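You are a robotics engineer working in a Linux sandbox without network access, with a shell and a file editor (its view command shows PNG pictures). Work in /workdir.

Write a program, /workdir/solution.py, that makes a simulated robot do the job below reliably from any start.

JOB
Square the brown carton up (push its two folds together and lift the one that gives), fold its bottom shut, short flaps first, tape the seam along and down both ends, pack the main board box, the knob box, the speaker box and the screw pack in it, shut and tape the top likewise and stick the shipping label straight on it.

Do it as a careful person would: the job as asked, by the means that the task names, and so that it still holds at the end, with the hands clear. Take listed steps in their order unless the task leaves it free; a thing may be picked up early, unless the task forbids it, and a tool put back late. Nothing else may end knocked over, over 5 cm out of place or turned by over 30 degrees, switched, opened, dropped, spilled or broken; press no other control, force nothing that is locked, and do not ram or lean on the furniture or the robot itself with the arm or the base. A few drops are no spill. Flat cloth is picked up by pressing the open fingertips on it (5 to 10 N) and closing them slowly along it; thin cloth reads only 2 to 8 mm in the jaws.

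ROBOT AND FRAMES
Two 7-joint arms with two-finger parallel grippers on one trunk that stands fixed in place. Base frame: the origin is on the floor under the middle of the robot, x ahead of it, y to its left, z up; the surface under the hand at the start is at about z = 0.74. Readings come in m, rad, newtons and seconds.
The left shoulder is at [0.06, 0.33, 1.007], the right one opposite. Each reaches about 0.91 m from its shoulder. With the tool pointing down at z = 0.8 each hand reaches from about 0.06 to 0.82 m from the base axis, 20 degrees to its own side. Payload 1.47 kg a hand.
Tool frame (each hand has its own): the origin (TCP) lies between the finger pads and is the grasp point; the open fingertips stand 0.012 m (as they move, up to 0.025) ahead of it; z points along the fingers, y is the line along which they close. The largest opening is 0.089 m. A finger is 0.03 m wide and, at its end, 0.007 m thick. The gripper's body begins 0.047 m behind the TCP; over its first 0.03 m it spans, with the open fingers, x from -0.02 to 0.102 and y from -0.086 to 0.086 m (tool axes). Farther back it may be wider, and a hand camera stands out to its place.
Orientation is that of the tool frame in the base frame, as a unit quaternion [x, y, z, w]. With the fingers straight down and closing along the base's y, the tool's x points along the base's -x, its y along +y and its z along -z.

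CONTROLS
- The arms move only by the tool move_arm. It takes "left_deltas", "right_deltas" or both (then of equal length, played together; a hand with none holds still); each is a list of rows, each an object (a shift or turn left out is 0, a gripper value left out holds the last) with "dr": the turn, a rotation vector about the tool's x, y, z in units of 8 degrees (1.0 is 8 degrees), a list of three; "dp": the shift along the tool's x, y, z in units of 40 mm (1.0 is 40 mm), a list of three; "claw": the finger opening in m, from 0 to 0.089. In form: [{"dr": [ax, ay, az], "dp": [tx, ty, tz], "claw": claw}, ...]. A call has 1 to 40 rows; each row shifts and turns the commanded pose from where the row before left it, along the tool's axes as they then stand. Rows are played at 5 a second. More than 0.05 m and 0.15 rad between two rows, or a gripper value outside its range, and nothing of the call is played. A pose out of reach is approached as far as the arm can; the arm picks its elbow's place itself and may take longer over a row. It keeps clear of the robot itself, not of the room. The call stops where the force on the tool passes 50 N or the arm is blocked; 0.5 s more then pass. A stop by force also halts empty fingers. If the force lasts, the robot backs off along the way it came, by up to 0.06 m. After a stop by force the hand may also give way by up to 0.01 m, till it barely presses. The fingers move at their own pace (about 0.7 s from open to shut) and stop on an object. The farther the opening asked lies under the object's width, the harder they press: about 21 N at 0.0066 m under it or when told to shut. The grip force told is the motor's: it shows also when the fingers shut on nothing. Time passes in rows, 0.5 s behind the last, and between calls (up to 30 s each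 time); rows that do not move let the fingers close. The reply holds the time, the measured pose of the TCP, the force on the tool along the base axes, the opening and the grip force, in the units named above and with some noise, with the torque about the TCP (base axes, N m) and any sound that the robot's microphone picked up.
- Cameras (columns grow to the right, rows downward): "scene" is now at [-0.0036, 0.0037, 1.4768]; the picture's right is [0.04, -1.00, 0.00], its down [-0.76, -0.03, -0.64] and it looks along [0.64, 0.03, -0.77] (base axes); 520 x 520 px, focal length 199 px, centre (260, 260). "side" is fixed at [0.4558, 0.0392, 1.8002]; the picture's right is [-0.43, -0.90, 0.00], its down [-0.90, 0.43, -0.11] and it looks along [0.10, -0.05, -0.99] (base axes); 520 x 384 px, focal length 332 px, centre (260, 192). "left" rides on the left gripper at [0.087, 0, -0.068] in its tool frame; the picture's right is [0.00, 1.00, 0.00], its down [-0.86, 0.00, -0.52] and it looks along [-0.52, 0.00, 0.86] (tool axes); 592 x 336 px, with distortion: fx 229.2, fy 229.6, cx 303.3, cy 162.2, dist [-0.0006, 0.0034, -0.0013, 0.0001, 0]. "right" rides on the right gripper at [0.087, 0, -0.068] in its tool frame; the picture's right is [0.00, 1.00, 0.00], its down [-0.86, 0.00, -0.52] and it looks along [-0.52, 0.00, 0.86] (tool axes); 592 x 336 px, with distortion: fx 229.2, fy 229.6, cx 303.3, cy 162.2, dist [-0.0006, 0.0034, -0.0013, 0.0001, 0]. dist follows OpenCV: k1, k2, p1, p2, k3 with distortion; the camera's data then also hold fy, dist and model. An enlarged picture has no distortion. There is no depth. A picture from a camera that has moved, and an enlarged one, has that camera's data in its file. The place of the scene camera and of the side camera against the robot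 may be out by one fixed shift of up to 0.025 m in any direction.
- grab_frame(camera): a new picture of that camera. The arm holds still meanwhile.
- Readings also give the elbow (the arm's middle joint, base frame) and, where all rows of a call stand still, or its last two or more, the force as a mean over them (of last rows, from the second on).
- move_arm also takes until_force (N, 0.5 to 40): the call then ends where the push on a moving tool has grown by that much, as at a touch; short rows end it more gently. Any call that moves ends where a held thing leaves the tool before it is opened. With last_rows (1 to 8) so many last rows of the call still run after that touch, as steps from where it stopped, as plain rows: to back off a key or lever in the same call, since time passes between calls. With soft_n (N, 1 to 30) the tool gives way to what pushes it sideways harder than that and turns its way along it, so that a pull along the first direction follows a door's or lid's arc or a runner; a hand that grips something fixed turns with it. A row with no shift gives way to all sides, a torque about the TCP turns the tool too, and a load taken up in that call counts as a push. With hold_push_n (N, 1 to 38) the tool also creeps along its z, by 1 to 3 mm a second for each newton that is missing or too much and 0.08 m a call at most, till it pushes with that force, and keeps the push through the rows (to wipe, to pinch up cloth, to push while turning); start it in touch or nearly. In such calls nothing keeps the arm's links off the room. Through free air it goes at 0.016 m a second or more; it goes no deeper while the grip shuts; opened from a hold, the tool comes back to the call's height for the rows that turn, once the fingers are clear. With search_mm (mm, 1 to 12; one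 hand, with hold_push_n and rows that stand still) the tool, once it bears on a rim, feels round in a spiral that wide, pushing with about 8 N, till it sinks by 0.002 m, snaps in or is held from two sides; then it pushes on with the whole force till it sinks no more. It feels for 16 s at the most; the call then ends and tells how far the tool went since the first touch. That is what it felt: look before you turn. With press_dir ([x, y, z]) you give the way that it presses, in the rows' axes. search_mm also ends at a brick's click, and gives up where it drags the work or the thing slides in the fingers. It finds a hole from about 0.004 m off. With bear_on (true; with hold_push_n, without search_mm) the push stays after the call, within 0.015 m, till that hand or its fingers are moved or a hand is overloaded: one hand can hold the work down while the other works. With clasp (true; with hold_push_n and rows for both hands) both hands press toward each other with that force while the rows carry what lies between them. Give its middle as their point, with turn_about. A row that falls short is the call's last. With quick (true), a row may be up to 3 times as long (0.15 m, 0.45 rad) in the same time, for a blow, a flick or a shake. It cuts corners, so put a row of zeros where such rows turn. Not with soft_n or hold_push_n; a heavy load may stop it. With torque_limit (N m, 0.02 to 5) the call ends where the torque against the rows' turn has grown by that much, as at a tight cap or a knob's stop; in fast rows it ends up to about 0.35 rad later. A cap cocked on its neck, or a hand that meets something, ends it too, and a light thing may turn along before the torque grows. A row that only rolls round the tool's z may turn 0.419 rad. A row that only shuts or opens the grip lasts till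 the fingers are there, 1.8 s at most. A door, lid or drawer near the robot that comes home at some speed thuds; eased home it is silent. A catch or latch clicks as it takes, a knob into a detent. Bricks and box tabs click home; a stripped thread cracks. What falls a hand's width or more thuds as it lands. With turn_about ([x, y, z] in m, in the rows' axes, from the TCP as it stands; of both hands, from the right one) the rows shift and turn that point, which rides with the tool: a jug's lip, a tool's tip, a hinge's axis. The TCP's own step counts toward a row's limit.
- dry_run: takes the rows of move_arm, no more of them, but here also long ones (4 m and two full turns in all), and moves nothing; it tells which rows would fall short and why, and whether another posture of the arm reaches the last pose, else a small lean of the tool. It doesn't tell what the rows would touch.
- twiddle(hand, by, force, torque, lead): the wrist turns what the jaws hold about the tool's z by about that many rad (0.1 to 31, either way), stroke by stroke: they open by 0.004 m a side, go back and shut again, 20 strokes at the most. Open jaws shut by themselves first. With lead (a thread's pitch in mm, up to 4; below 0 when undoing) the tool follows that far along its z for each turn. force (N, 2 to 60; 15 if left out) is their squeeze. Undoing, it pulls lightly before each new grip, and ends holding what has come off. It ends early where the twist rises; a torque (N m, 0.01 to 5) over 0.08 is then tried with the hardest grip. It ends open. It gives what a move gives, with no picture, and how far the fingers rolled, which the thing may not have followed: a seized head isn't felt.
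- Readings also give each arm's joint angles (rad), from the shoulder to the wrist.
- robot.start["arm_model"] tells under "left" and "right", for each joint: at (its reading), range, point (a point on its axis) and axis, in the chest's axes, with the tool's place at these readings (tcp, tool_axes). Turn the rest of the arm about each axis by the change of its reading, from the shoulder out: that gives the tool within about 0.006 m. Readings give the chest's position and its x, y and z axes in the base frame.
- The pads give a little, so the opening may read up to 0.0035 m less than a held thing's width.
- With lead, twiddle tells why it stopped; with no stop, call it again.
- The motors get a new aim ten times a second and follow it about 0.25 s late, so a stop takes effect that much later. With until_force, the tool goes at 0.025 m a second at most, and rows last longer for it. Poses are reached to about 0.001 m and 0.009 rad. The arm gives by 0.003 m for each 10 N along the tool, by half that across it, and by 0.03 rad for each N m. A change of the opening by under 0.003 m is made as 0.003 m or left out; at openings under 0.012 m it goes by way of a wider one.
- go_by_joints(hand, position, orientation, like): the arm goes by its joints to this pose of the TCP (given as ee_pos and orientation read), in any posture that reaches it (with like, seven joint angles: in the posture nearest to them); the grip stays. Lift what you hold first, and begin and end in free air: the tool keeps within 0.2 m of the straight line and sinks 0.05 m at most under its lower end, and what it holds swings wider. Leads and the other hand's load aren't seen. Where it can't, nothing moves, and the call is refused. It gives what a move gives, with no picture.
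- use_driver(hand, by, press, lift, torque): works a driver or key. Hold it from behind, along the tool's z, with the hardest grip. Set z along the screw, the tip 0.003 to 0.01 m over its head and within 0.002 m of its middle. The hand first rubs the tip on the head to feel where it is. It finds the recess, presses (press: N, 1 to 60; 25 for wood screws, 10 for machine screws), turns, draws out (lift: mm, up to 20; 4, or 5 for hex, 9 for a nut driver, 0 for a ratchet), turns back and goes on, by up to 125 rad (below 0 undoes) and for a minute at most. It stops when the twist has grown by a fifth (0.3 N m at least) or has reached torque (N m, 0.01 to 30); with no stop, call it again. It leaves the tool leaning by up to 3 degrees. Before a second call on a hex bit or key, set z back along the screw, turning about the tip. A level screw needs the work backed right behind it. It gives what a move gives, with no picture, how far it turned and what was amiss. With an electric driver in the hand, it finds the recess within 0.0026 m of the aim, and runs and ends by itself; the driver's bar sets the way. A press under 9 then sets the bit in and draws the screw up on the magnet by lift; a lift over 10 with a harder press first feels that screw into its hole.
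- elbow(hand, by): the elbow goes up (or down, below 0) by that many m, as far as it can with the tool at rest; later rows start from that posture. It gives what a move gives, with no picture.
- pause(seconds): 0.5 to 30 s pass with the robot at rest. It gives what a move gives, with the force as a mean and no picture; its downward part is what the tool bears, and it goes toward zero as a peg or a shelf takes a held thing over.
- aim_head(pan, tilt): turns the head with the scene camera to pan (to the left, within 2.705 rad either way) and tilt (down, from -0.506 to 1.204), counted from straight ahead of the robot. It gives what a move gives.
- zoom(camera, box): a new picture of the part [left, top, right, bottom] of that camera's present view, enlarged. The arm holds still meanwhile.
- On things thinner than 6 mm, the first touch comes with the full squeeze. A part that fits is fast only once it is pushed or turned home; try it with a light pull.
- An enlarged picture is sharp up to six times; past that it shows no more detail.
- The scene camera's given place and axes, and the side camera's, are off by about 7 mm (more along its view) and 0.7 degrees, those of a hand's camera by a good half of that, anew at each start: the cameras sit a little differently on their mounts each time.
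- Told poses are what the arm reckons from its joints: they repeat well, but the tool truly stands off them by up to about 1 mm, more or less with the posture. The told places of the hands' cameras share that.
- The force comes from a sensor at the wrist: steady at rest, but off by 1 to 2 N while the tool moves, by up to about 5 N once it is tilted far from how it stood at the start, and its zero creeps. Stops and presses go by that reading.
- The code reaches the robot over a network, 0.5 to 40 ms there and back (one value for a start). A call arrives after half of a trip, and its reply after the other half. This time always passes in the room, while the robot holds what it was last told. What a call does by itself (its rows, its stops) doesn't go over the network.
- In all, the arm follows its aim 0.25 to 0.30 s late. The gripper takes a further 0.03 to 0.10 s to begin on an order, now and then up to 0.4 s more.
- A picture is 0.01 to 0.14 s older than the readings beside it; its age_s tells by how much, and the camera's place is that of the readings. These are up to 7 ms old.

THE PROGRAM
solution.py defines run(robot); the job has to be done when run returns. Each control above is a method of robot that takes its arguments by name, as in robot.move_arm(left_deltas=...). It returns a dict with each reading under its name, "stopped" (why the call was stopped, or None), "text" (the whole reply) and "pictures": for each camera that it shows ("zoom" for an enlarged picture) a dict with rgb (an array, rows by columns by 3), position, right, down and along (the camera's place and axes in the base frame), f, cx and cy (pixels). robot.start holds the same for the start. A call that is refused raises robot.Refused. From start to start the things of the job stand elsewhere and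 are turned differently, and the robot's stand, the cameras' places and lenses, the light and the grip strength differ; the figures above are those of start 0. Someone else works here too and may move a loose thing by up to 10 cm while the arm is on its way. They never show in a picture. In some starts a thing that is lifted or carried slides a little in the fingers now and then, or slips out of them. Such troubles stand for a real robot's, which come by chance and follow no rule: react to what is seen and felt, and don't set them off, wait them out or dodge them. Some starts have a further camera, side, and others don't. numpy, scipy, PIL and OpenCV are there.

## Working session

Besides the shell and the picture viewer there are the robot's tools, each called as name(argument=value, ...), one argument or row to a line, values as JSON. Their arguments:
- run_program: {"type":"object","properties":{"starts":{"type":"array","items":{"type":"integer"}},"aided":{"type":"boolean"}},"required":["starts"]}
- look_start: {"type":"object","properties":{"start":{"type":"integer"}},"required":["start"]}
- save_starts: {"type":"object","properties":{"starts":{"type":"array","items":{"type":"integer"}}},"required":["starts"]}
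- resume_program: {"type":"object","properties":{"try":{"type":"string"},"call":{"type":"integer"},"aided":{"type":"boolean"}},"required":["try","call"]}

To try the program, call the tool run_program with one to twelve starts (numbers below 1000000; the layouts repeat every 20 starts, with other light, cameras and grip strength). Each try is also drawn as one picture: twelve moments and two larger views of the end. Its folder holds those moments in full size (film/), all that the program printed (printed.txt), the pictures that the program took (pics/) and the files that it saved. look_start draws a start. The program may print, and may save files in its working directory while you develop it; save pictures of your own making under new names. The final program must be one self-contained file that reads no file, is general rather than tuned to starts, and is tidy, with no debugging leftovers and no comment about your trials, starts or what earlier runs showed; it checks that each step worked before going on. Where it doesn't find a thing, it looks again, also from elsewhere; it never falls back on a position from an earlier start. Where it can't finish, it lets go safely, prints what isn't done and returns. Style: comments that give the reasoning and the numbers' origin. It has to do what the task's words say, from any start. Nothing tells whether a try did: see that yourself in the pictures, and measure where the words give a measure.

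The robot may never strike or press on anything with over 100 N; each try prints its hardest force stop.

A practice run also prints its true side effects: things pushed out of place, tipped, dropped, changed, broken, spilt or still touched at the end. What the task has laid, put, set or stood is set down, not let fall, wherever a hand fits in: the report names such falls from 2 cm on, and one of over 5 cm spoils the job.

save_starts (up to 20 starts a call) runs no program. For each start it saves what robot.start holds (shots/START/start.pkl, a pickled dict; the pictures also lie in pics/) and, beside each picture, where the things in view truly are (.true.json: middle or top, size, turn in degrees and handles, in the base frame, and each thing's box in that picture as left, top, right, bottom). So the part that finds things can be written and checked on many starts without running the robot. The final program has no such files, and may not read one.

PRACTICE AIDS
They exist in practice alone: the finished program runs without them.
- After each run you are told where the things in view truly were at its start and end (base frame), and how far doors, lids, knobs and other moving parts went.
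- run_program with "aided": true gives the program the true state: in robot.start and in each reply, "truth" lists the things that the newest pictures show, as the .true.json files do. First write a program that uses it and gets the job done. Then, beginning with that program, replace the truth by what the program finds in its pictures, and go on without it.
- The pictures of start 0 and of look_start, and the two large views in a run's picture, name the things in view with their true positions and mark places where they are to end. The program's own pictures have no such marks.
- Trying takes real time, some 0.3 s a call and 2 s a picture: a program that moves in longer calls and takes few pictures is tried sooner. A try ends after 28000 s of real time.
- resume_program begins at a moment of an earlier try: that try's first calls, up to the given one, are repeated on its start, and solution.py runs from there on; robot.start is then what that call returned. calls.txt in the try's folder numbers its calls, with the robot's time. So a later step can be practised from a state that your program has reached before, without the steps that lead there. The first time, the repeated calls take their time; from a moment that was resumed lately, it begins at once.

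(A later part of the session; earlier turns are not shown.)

View /tmp/m.png

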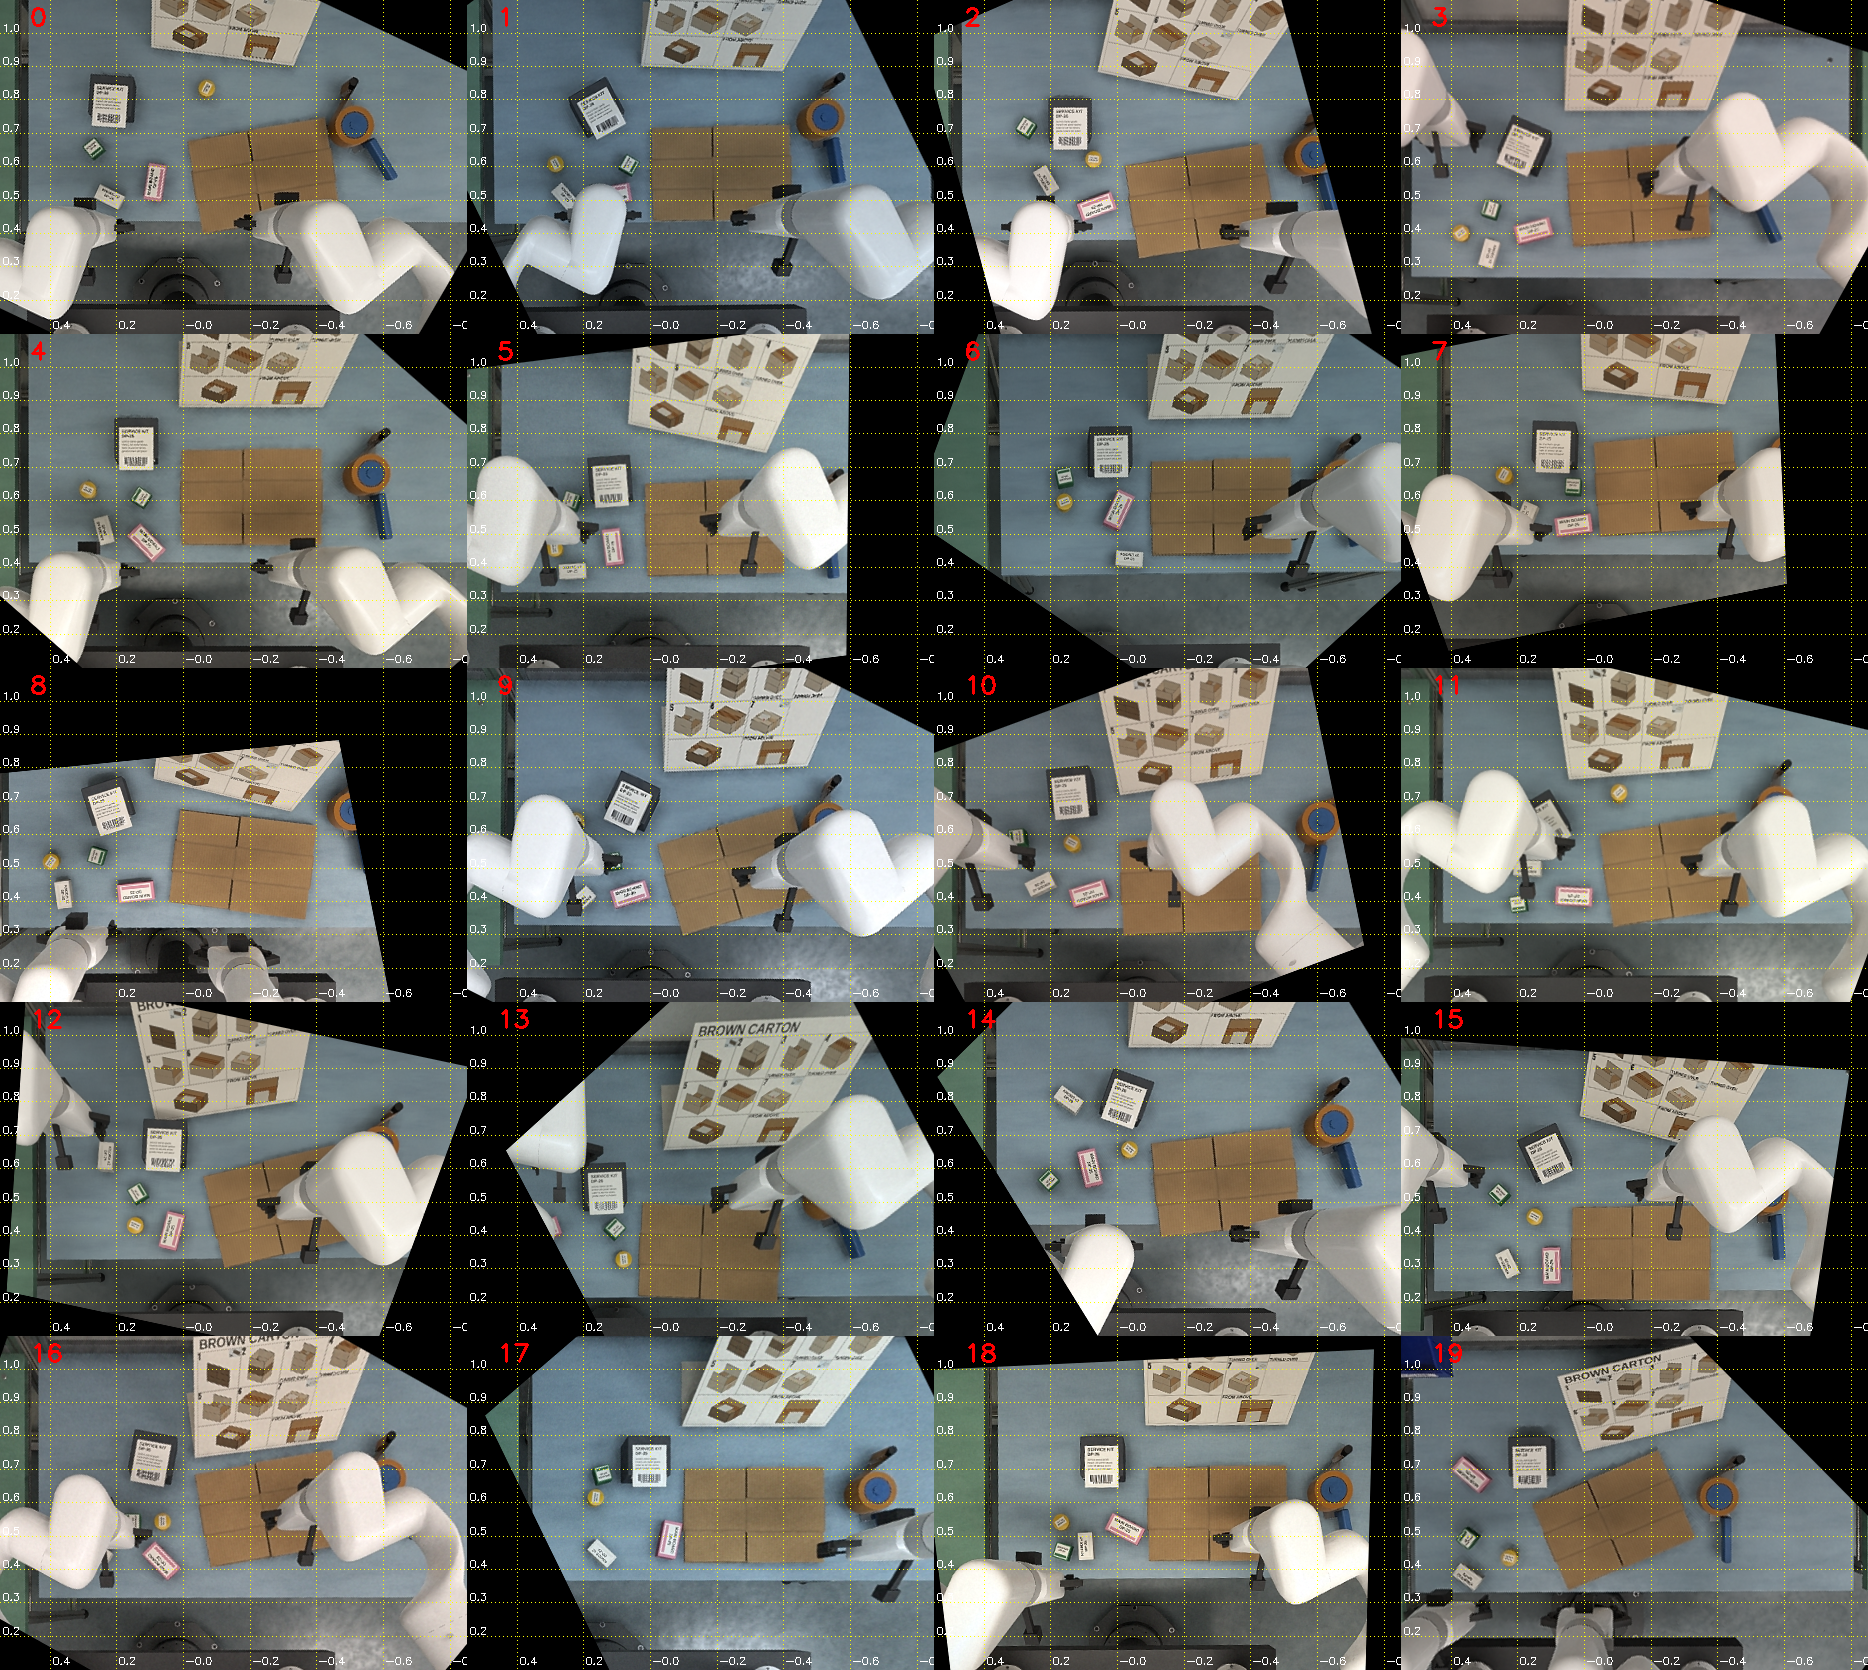

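```bash
cd /workdir; ls dev runs shots; cat layouts.txt | head -80
```

```text
dev:
base.py
common.py
e1.py
e10.py
e11.py
e12.py
e13.py
e14.py
e15.py
e16.py
e17.py
e18.py
e2.py
e3.py
e4.py
e5.py
e6.py
e7.py
e8.py
e9.py
kin.py
kin_old.py
last.sh
lay.py
mk.sh
mont.py
pio.py
t1.py
t2.py
t3.py
t4.py
t5.py
t6.py

runs:
002_start0
003_start15
004_start15
005_start10
006_start10
007_start5
008_start10
009_start10
010_start10
011_start10
012_start10
013_start10
014_start10
015_start10
016_start10
017_start10
018_start10
019_start10
020_start10
021_start10
022_start10
023_start10
024_start10
025_start10

shots:
0
1
10
11
12
13
14
15
16
17
18
19
2
3
4
5
6
7
8
9
== 0 ['scene', 'right', 'left', 'side'] [0.4218, 0.1913, 1.0442] [0.4316, -0.1675, 1.0628] [0.0, 0.0, 1.007]
   brown carton [0.543, -0.144, 0.742] [0.23, 0.096, 0.004] -80.0  [0.74, 0.743]
   main board box [0.538, 0.083, 0.753] [0.052, 0.105, 0.026] -99.0  [0.74, 0.766]
   brown carton inside [0.501, -0.151, 0.833] [0.218, 0.168] -80.0  
   knob box [0.495, 0.215, 0.754] [0.042, 0.078, 0.028] 154.0  [0.74, 0.768]
   speaker box [0.635, 0.261, 0.755] [0.046, 0.046, 0.03] -141.0  [0.74, 0.77]
   screw pack [0.806, -0.064, 0.756] [0.046, 0.046, 0.033] -28.0  [0.74, 0.773]
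   shipping label [0.742, 0.205, 0.815] [0.092, 0.114, 0.0] -94.0  [0.814, 0.816]
   brown carton left bottom flap [0.45, -0.134, 0.749] None None 0.0 
   brown carton front bottom flap [0.45, -0.16, 0.742] None None 0.0 
   brown carton left wall [0.539, -0.119, 0.749] None None 2.0 
   brown carton back bottom flap [0.48, -0.337, 0.752] None None 0.0 
   brown carton back wall [0.573, -0.322, 0.752] None None 178.0 
   label feeder [0.768, 0.203, 0.777] [0.12, 0.118, 0.075] -94.0  [0.74, 0.815]
== 1 ['scene', 'right', 'left', 'side'] [0.4358, 0.1569, 1.0075] [0.4278, -0.178, 1.0429] [0.0001, -0.0, 1.007]
   brown carton [0.566, -0.121, 0.742] [0.23, 0.096, 0.004] -90.0  [0.74, 0.743]
   main board box [0.506, 0.11, 0.753] [0.052, 0.105, 0.026] 9.0  [0.74, 0.766]
   brown carton inside [0.524, -0.121, 0.833] [0.218, 0.168] -90.0  
   knob box [0.499, 0.247, 0.754] [0.042, 0.078, 0.028] 131.0  [0.74, 0.768]
   speaker box [0.591, 0.06, 0.755] [0.046, 0.046, 0.03] -120.0  [0.74, 0.77]
   screw pack [0.595, 0.273, 0.756] [0.046, 0.046, 0.033] -153.0  [0.74, 0.773]
   shipping label [0.725, 0.14, 0.815] [0.092, 0.114, 0.0] -62.0  [0.814, 0.816]
   brown carton left bottom flap [0.476, -0.096, 0.749] None None 0.0 
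   brown carton front bottom flap [0.472, -0.121, 0.742] None None 0.0 
   brown carton back bottom flap [0.473, -0.301, 0.752] None None 0.0 
   brown carton left wall [0.566, -0.096, 0.749] None None 2.0 
   brown carton back wall [0.567, -0.301, 0.752] None None 178.0 
   label feeder [0.748, 0.152, 0.777] [0.12, 0.118, 0.075] -62.0  [0.74, 0.815]
== 2 ['scene', 'right', 'left', 'side'] [0.4208, 0.1926, 1.031] [0.4083, -0.2173, 1.0449] [0.0, -0.0001, 1.007]
   brown carton [0.475, -0.155, 0.742] [0.23, 0.096, 0.004] -81.0  [0.74, 0.743]
   main board box [0.473, 0.063, 0.753] [0.052, 0.105, 0.026] 20.0  [0.74, 0.766]
   brown carton inside [0.433, -0.161, 0.833] [0.218, 0.168] -81.0  
   knob box [0.55, 0.209, 0.754] [0.042, 0.078, 0.028] -59.0  [0.74, 0.768]
   speaker box [0.704, 0.267, 0.755] [0.046, 0.046, 0.03] -123.0  [0.74, 0.77]
   screw pack [0.609, 0.072, 0.756] [0.046, 0.046, 0.033] 85.0  [0.74, 0.773]
   shipping label [0.685, 0.14, 0.815] [0.092, 0.114, 0.0] -90.0  [0.814, 0.816]
   brown carton left bottom flap [0.382, -0.143, 0.749] None None 0.0 
   brown carton front bottom flap [0.382, -0.169, 0.742] None None 0.0 
   brown carton left wall [0.471, -0.13, 0.749] None None 2.0 
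   brown carton back bottom flap [0.409, -0.346, 0.752] None None 0.0 
   brown carton back wall [0.502, -0.332, 0.752] None None 178.0 
   label feeder [0.711, 0.14, 0.777] [0.12, 0.118, 0.075] -90.0  [0.74, 0.815]
== 3 ['scene', 'right', 'left', 'side'] [0.5481, 0.3222, 0.9892] [0.4377, -0.1506, 1.0267] [-0.0001, -0.0, 1.0069]
   brown carton [0.512, -0.069, 0.742] [0.23, 0.096, 0.004] -86.0  [0.74, 0.743]
   main board box [0.407, 0.149, 0.753] [0.052, 0.105, 0.026] -165.0  [0.74, 0.766]
   brown carton inside [0.47, -0.072, 0.833] [0.218, 0.168] -86.0  
   knob box [0.34, 0.277, 0.754] [0.042, 0.078, 0.028] 74.0  [0.74, 0.768]
   speaker box [0.468, 0.273, 0.755] [0.046, 0.046, 0.03] 73.0  [0.74, 0.77]
   screw pack [0.397, 0.357, 0.756] [0.046, 0.046, 0.033] 126.0  [0.74, 0.773]
   shipping label [0.615, 0.185, 0.815] [0.092, 0.114, 0.0] -113.0  [0.814, 0.816]
   label feeder [0.639, 0.174, 0.777] [0.12, 0.118, 0.075] -113.0  [0.74, 0.815]
   brown carton back bottom flap [0.432, -0.256, 0.752] None None 0.0 
   brown carton front bottom flap [0.418, -0.076, 0.742] None None 0.0 
   brown carton left bottom flap [0.42, -0.051, 0.749] None None 0.0 
   brown carton back wall [0.526, -0.248, 0.752] None None 178.0 
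   brown carton left wall [0.51, -0.044, 0.749] None None 2.0 
== 4 ['scene', 'right', 'left', 'side'] [0.4169, 0.2012, 1.0484] [0.4246, -0.1843, 1.0138] [-0.0, 0.0001, 1.007]
   brown carton [0.615, -0.1, 0.742] [0.23, 0.096, 0.004] -90.0  [0.74, 0.743]
   main board box [0.482, 0.114, 0.753] [0.052, 0.105, 0.026] 134.0  [0.74, 0.766]
   brown carton inside [0.573, -0.1, 0.833] [0.218, 0.168] -90.0  
   knob box [0.518, 0.235, 0.754] [0.042, 0.078, 0.028] -75.0  [0.74, 0.768]
   speaker box [0.612, 0.129, 0.755] [0.046, 0.046, 0.03] 58.0  [0.74, 0.77]
   screw pack [0.632, 0.28, 0.756] [0.046, 0.046, 0.033] 66.0  [0.74, 0.773]
   shipping label [0.735, 0.14, 0.815] [0.092, 0.114, 0.0] -90.0  [0.814, 0.816]
   brown carton back bottom flap [0.521, -0.28, 0.752] None None 0.0 
   brown carton front bottom flap [0.521, -0.1, 0.742] None None 0.0 
   brown carton left bottom flap [0.525, -0.075, 0.749] None None 0.0 
   brown carton back wall [0.615, -0.28, 0.752] None None 178.0 
   brown carton left wall [0.615, -0.075, 0.749] None None 2.0 
   label feeder [0.761, 0.14, 0.777] [0.12, 0.118, 0.075] -90.0  [0.74, 0.815]
== 5 ['scene', 'right', 'left', 'side'] [0.4166, 0.2021, 1.085] [0.436, -0.155, 1.0681] [0.0001, 0.0001, 1.0072]
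   brown carton [0.514, -0.086, 0.742] [0.23, 0.096, 0.004] -88.0  [0.74, 0.743]
   main board box [0.456, 0.124, 0.753] [0.052, 0.105, 0.026] -83.0  [0.74, 0.766]
   brown carton inside [0.472, -0.087, 0.833] [0.218, 0.168] -88.0  
   knob box [0.385, 0.24, 0.754] [0.042, 0.078, 0.028] -177.0  [0.74, 0.768]
   speaker box [0.591, 0.246, 0.755] [0.046, 0.046, 0.03] -108.0  [0.74, 0.77]
   screw pack [0.449, 0.292, 0.756] [0.046, 0.046, 0.033] 6.0  [0.74, 0.773]
   shipping label [0.615, 0.126, 0.815] [0.092, 0.114, 0.0] -86.0  [0.814, 0.816]
   brown carton left bottom flap [0.423, -0.064, 0.749] None None 0.0 
   brown carton front bottom flap [0.42, -0.089, 0.742] None None 0.0 
```

```bash
cd /workdir/dev; for f in base.py kin.py common.py; do echo "#### $f"; cat $f; done
```

```text
#### base.py
import math, time
import numpy as np
import cv2
from scipy.spatial.transform import Rotation as Rot

def V(*a): return np.array(a, float)
def unit(v):
    v = np.asarray(v, float); return v / np.linalg.norm(v)
def rot(axis, deg): return Rot.from_rotvec(unit(axis) * math.radians(deg)).as_matrix()
X, Y, Z = np.eye(3)
DOWN = np.diag([-1.0, 1.0, -1.0])
def frame(z, x=None, y=None):
    z = unit(z)
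    if x is not None:
        x = unit(x - z * (z @ x)); y = np.cross(z, x)
    else:
        y = unit(y - z * (z @ y)); x = np.cross(y, z)
    return np.column_stack([x, y, z])

class Bot:
    def __init__(self, robot):
        self.robot = robot
        self.r = robot.start
        self.cmd = {}
        self.sync()
    def pose(self, h):
        return np.array(self.r[h + '_ee_pos'], float), Rot.from_quat(self.r[h + '_orientation']).as_matrix()
    def sync(self, hands=('left', 'right')):
        for h in hands: self.cmd[h] = self.pose(h)
    def force(self, h): return np.array(self.r[h + '_contact_force'], float)
    def rows(self, h, poses, claw=None):
        p0, R0 = self.cmd[h]
        out = []
        for p, R in poses:
            row = {'dp': (R0.T @ (p - p0) / 0.04).tolist(), 'dr': (Rot.from_matrix(R0.T @ R).as_rotvec() / math.radians(8)).tolist()}
            if claw is not None: row['claw'] = claw
            out.append(row); p0, R0 = p, R
        return out
    def line(self, a, b, n):
        (p0, R0), (p1, R1) = a, b
        rv = Rot.from_matrix(R0.T @ R1).as_rotvec()
        return [(p0 + (p1 - p0) * t, R0 @ Rot.from_rotvec(rv * t).as_matrix()) for t in np.arange(1, n + 1) / n]
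    def steps(self, a, b, step, turn=0.14):
        return max(1, math.ceil(np.linalg.norm(b[0] - a[0]) / step), math.ceil(np.linalg.norm(Rot.from_matrix(a[1].T @ b[1]).as_rotvec()) / turn))
    def go(self, left=None, right=None, step=0.04, turn=0.14, **kw):
        return self.path(left=left and [left], right=right and [right], step=step, turn=turn, **kw)
    def path(self, left=None, right=None, step=0.04, turn=0.14, rest=0, **kw):
        tg = {h: t for h, t in (('left', left), ('right', right)) if t is not None}
        for h in tg:
            if np.linalg.norm(self.force(h)) < 1.2: self.sync([h])
        at = {h: self.cmd[h] for h in tg}; out = {h: [] for h in tg}
        for k in range(len(next(iter(tg.values())))):
            to = {h: (at[h][0] if t[k][0] is None else np.array(t[k][0], float), at[h][1] if t[k][1] is None else t[k][1]) for h, t in tg.items()}
            n = max(self.steps(at[h], to[h], step, turn) for h in tg)
            for h in tg: out[h] += self.line(at[h], to[h], n)
            at = to
        for h in tg: out[h] += [at[h]] * rest
        return self.play(out, **kw)
    def play(self, paths, claw=None, **kw):
        n = len(next(iter(paths.values())))
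        for i in range(0, n, 40):
            args = {h + '_deltas': self.rows(h, p[i:i + 40], claw.get(h) if isinstance(claw, dict) else claw) for h, p in paths.items()}
            before = self.r
            self.r = self.robot.move_arm(**args, **kw)
            if not self.r['stopped'] and 'out of reach' not in self.r['text']:
                import pickle
                with open('ik.pkl', 'ab') as f:
                    for h, p in paths.items(): pickle.dump((h, before[h + '_joint angles'], p[i:i + 40], self.r[h + '_joint angles']), f)
            for h, p in paths.items(): self.cmd[h] = p[i:i + 40][-1]
            extra = [l for l in self.r['text'].split('\n') if not l.startswith(('left_', 'right_', 'chest', 'head', 'clock', 'left joints', 'right joints', 'stops so far'))]
            if extra: print('   !!', [e.replace("; the commanded pose now lies on the row's line, as far along as the tool got", '') for e in extra])
            if 'hold_push_n' in kw or 'soft_n' in kw: self.sync(paths)
            if self.r['stopped'] or any('out of reach' in e for e in extra):
                self.sync(paths); return False
        return True
    def grip(self, h, w, n=1):
        self.r = self.robot.move_arm(**{h + '_deltas': [{'claw': w}] + [{}] * n})
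    def joints(self, h, p, R, like=None):
        kw = {} if like is None else {'like': [float(x) for x in like]}
        self.r = self.robot.go_by_joints(hand=h, position=[float(x) for x in p], orientation=Rot.from_matrix(R).as_quat().tolist(), **kw)
        self.cmd[h] = (np.array(p, float), R)
        if self.r['stopped']: print('   !!', self.r['stopped']); self.sync([h])
    def show(self, tag=''):
        print(tag, 't=%.1f' % self.r['clock'], *['%s %s F%s w%.4f' % (h[0], self.r[h + '_ee_pos'], self.r[h + '_contact_force'], self.r[h + '_gripper_width']) for h in ('left', 'right')])
def project(pic, P):
    d = np.asarray(P, float) - pic['position']
    z = d @ pic['along']
    return np.stack([pic['cx'] + pic['f'] * (d @ pic['right']) / z, pic['cy'] + pic.get('fy', pic['f']) * (d @ pic['down']) / z], -1)
CAM_P = V(0.087, 0, -0.068)
CAM_R = np.column_stack([V(0, 1, 0), unit(V(-0.856, 0, -0.517)), unit(V(-0.517, 0, 0.856))])
def cam_pose(eye, target, up=Z):
    a = unit(np.asarray(target, float) - eye); d = unit(-up + a * (a @ up)); r = np.cross(d, a)
    R = np.column_stack([r, d, a]) @ CAM_R.T
    return eye - R @ CAM_P, R
def zoom_at(robot, cam, pic, P, half):
    u, v = project(pic, P); H, W = pic['rgb'].shape[:2]
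    hw, hh = half, half * H / W
    u = min(max(u, hw), W - hw); v = min(max(v, hh), H - hh)
    return robot.zoom(camera=cam, box=[float(u - hw), float(v - hh), float(u + hw), float(v + hh)])
def truth(r):
    return {t['name']: t for t in r.get('truth', [])} if isinstance(r.get('truth'), list) else r.get('truth')
np.set_printoptions(precision=4, suppress=True, linewidth=200)
def state(r, tag=''):
    T = truth(r) or {}
    c = T.get('brown carton')
    s = ' '.join('%s=%s' % (''.join(w[0] for w in n.split()[2:]), t['now']) for n, t in sorted(T.items()) if 'now' in t)
    print('   STATE', tag, c and (c['centre'], c['yaw'], c['tilt']), s)
def snap(robot, P, half=60, cam='scene'):
    pic = snap.pics.get(cam) or robot.start['pictures'].get(cam)
    if pic is None or 'rgb' not in pic: pic = robot.grab_frame(camera=cam)['pictures'][cam]
    snap.pics[cam] = pic
    return zoom_at(robot, cam, pic, P, half)
snap.pics = {}
NAT = np.diag([1.0, -1.0, -1.0])
def short(r): return [k + ': ' + str(v) for k, v in r.items() if 'reach' in k or 'sound' in k or 'hear' in k]

import builtins
class _Log:
    f = None
def print(*a, **k):
    if _Log.f is None: _Log.f = open('log.txt', 'w')
    builtins.print(*a, **k, file=_Log.f, flush=True)
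#### kin.py
class Arm:
    """Joint-space model of one arm; every method works on a batch of postures."""
    def __init__(self, model, chest):
        self.at = np.array(model['at']); self.lo, self.hi = np.array(model['range']).T
        self.point = np.array(model['point']) + chest
        self.axis = np.array([unit(a) for a in model['axis']])
        self.tcp = np.array(model['tcp']) + chest
        self.tool = Rot.from_matrix(np.array(model['tool_axes']).T).as_matrix()
        self.cross = [np.cross(np.eye(3), a) for a in self.axis]
        self.side = np.sign(self.point[0, 1])

    def fk(self, q):
        n = len(q); R = np.tile(np.eye(3), (n, 1, 1)); t = np.zeros((n, 3))
        pts, axs = np.empty((n, 7, 3)), np.empty((n, 7, 3))
        for i, d in enumerate((q - self.at).T):
            pts[:, i] = R @ self.point[i] + t; axs[:, i] = R @ self.axis[i]
            K = self.cross[i]; d = d[:, None, None]
            R = R @ (np.eye(3) + np.sin(d) * K + (1 - np.cos(d)) * (K @ K))
            t = pts[:, i] - R @ self.point[i]
        return R @ self.tcp + t, R @ self.tool, pts, axs

    def step(self, q, p, R, damping=1e-5):
        p1, R1, pts, axs = self.fk(q)
        e = np.hstack([p - p1, 0.3 * Rot.from_matrix(R @ R1.transpose(0, 2, 1)).as_rotvec()])
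        Jt = np.concatenate([np.cross(axs, p1[:, None] - pts), 0.3 * axs], 2)
        JJ = Jt.transpose(0, 2, 1) @ Jt
        dq = (Jt @ np.linalg.solve(JJ + damping * np.eye(6), e[..., None]))[..., 0]
        q = q + dq * np.minimum(1, 0.4 / (np.abs(dq).max(1, keepdims=True) + 1e-9))
        return q, np.linalg.norm(e, axis=1), JJ

    def postures(self, p, R, n=240):
        rng = np.random.default_rng(0)
        q = V(0, 0, 0, 1.7, 0, 1.0, 0) + rng.uniform(-1, 1, (n, 7)) * V(1.3, 1.0, 1.3, 0.7, 1.8, 1.5, 2.8)
        for _ in range(30):
            q, e, _ = self.step(q, p, R, 1e-4); q = np.clip(q, self.lo, self.hi)
        return q[e < 0.002]

    def chain(self, q):
        """Points along the links, from the upper arm to the gripper's body."""
        p, R, pts, _ = self.fk(q)
        knots = np.stack([pts[:, 0], pts[:, 2], pts[:, 3], pts[:, 4], pts[:, 6], p - 0.1 * R[:, :, 2]], 1)
        w = [(0, .35), (0, .7), (1, 0), (2, 0), (2, .2), (2, .4), (2, .6), (2, .8), (3, 0), (3, .5), (4, 0), (4, 1)]
        return np.stack([knots[:, i] * (1 - t) + knots[:, i + 1] * t for i, t in w], 1)

    def follow(self, q, poses, others=()):
        """Runs the controller's least-motion tracking; returns the end postures and the worst strain met."""
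        worst = np.zeros(len(q))
        for p, R in poses:
            for _ in range(3): q, e, JJ = self.step(q, p, R)
            c = self.chain(q)
            room = np.minimum(q - self.lo, self.hi - q).min(1)
            agile = np.sqrt(np.maximum(np.linalg.eigvalsh(JJ)[:, 0], 0))
            strain = 10 * np.maximum(0, 0.35 - room) + 40 * np.maximum(0, 0.06 - agile) + 300 * np.maximum(0, e - 0.002)
            strain += 30 * np.maximum(0, 0.2 - np.linalg.norm(c[..., :2], axis=2).min(1))
            strain += 30 * np.maximum(0, 0.98 - c[:, 2:5, 2].min(1))
            for o in others: strain += 30 * np.maximum(0, 0.2 - np.linalg.norm(c[:, :, None] - o, axis=3).min((1, 2)))
            strain += 1.5 * (1.3 - c[:, 3, 2]) + 2 * np.maximum(0, 0.33 - c[:, 3, 1] * self.side)
            worst = np.maximum(worst, strain)
        return q, worst
#### common.py
TABLE = 0.74
def tipped(point, R, local):
    return (point - R @ V(*local), R)
def cs(deg): return math.cos(math.radians(deg)), math.sin(math.radians(deg))
def leaning(out, deg, x=None, y=None):
    c, s = cs(deg)
    return frame(-Z * c - out * s, x=x, y=y)
def jt(b): print('   J', b.r['left_joint angles'], b.r['right_joint angles'])
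def begin(robot):
    b = Bot(robot); b.show(); jt(b)
    r = robot.grab_frame(camera='scene'); snap.pics['scene'] = r['pictures']['scene']; state(r)
    return b, truth(r)
def standing(T):
    c = T['brown carton']; m = rot(Z, c['yaw'] + 180) @ X
    if m[1] < 0: m = -m
    h = np.cross(m, Z); i = V(*T['brown carton inside']['top'])
    return V(i[0], i[1], c['centre'][2] + 0.048), m, h
def arms(robot):
    import pickle
    s = robot.start if 'arm_model' in robot.start else pickle.load(open('/workdir/shots/0/start.pkl', 'rb'))
    return {h: Arm(s['arm_model'][h], V(0, 0, 1.007)) for h in ('left', 'right')}
TIPS = np.array([(a * 0.015, e * 0.007, 0.0243) for a in (-1, 1) for e in (-1, 1)])
def flap_pose(hinge, out, th, R, r=0.068, gap=0.002):
    ct, st = cs(th)
    d = Z * ct - out * st; n = out * ct + Z * st
    mid = hinge + d * r + n * gap
    return (mid - R @ V(0, 0, 0.0243) - n * ((TIPS - V(0, 0, 0.0243)) @ R.T @ n).min(), R)
def up(pose, dz): return pose[0] + Z * dz, pose[1]
def work(T):
    c, m, h = standing(T)
    if m[0] > 0: m, h = -m, -h
    return c, m, h
OTHER = dict(left='right', right='left')
def dense(b, poses):
    out = [poses[0]]
    for a, z in zip(poses, poses[1:]): out += b.line(a, z, b.steps(a, z, 0.04, 0.15))
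    return out
def ready(b, A, h, poses, other=None, force=False):
    """Brings the hand to poses[0] in a posture from which the rest can be followed."""
    q0 = np.array([b.r[h + '_joint angles']]); o = OTHER[h]
    others = [A[o].chain(np.array([b.r[o + '_joint angles'] if other is None else other]))[0]]
    path = dense(b, poses)
    Q = A[h].postures(*poses[0]); assert len(Q), "no posture"; Q1, s = A[h].follow(Q, path, others)
    k = np.argmin(s + 0.08 * np.abs(Q - q0).max(1))
    q1, s0 = A[h].follow(q0, dense(b, [b.pose(h)] + poses), others)
    print('   ready', h, 'direct %.2f best %.2f' % (s0[0], s[k]), Q[k].round(2), Q1[k].round(2))
    if s0[0] < s[k] + 0.3 and not force: return b.go(**{h: poses[0]})
    line = q0 + (Q[k] - q0) * np.linspace(0, 1, 20)[:, None]
    p = A[h].fk(line)[0]; print('   lowest %.3f' % p[:, 2].min(), 'arm gap %.3f' % np.linalg.norm(A[h].chain(line)[:, :, None] - A[o].chain(np.array([b.r[o + '_joint angles']]))[0], axis=3).min())
    b.joints(h, *poses[0], like=Q[k]); jt(b)
    return True
```

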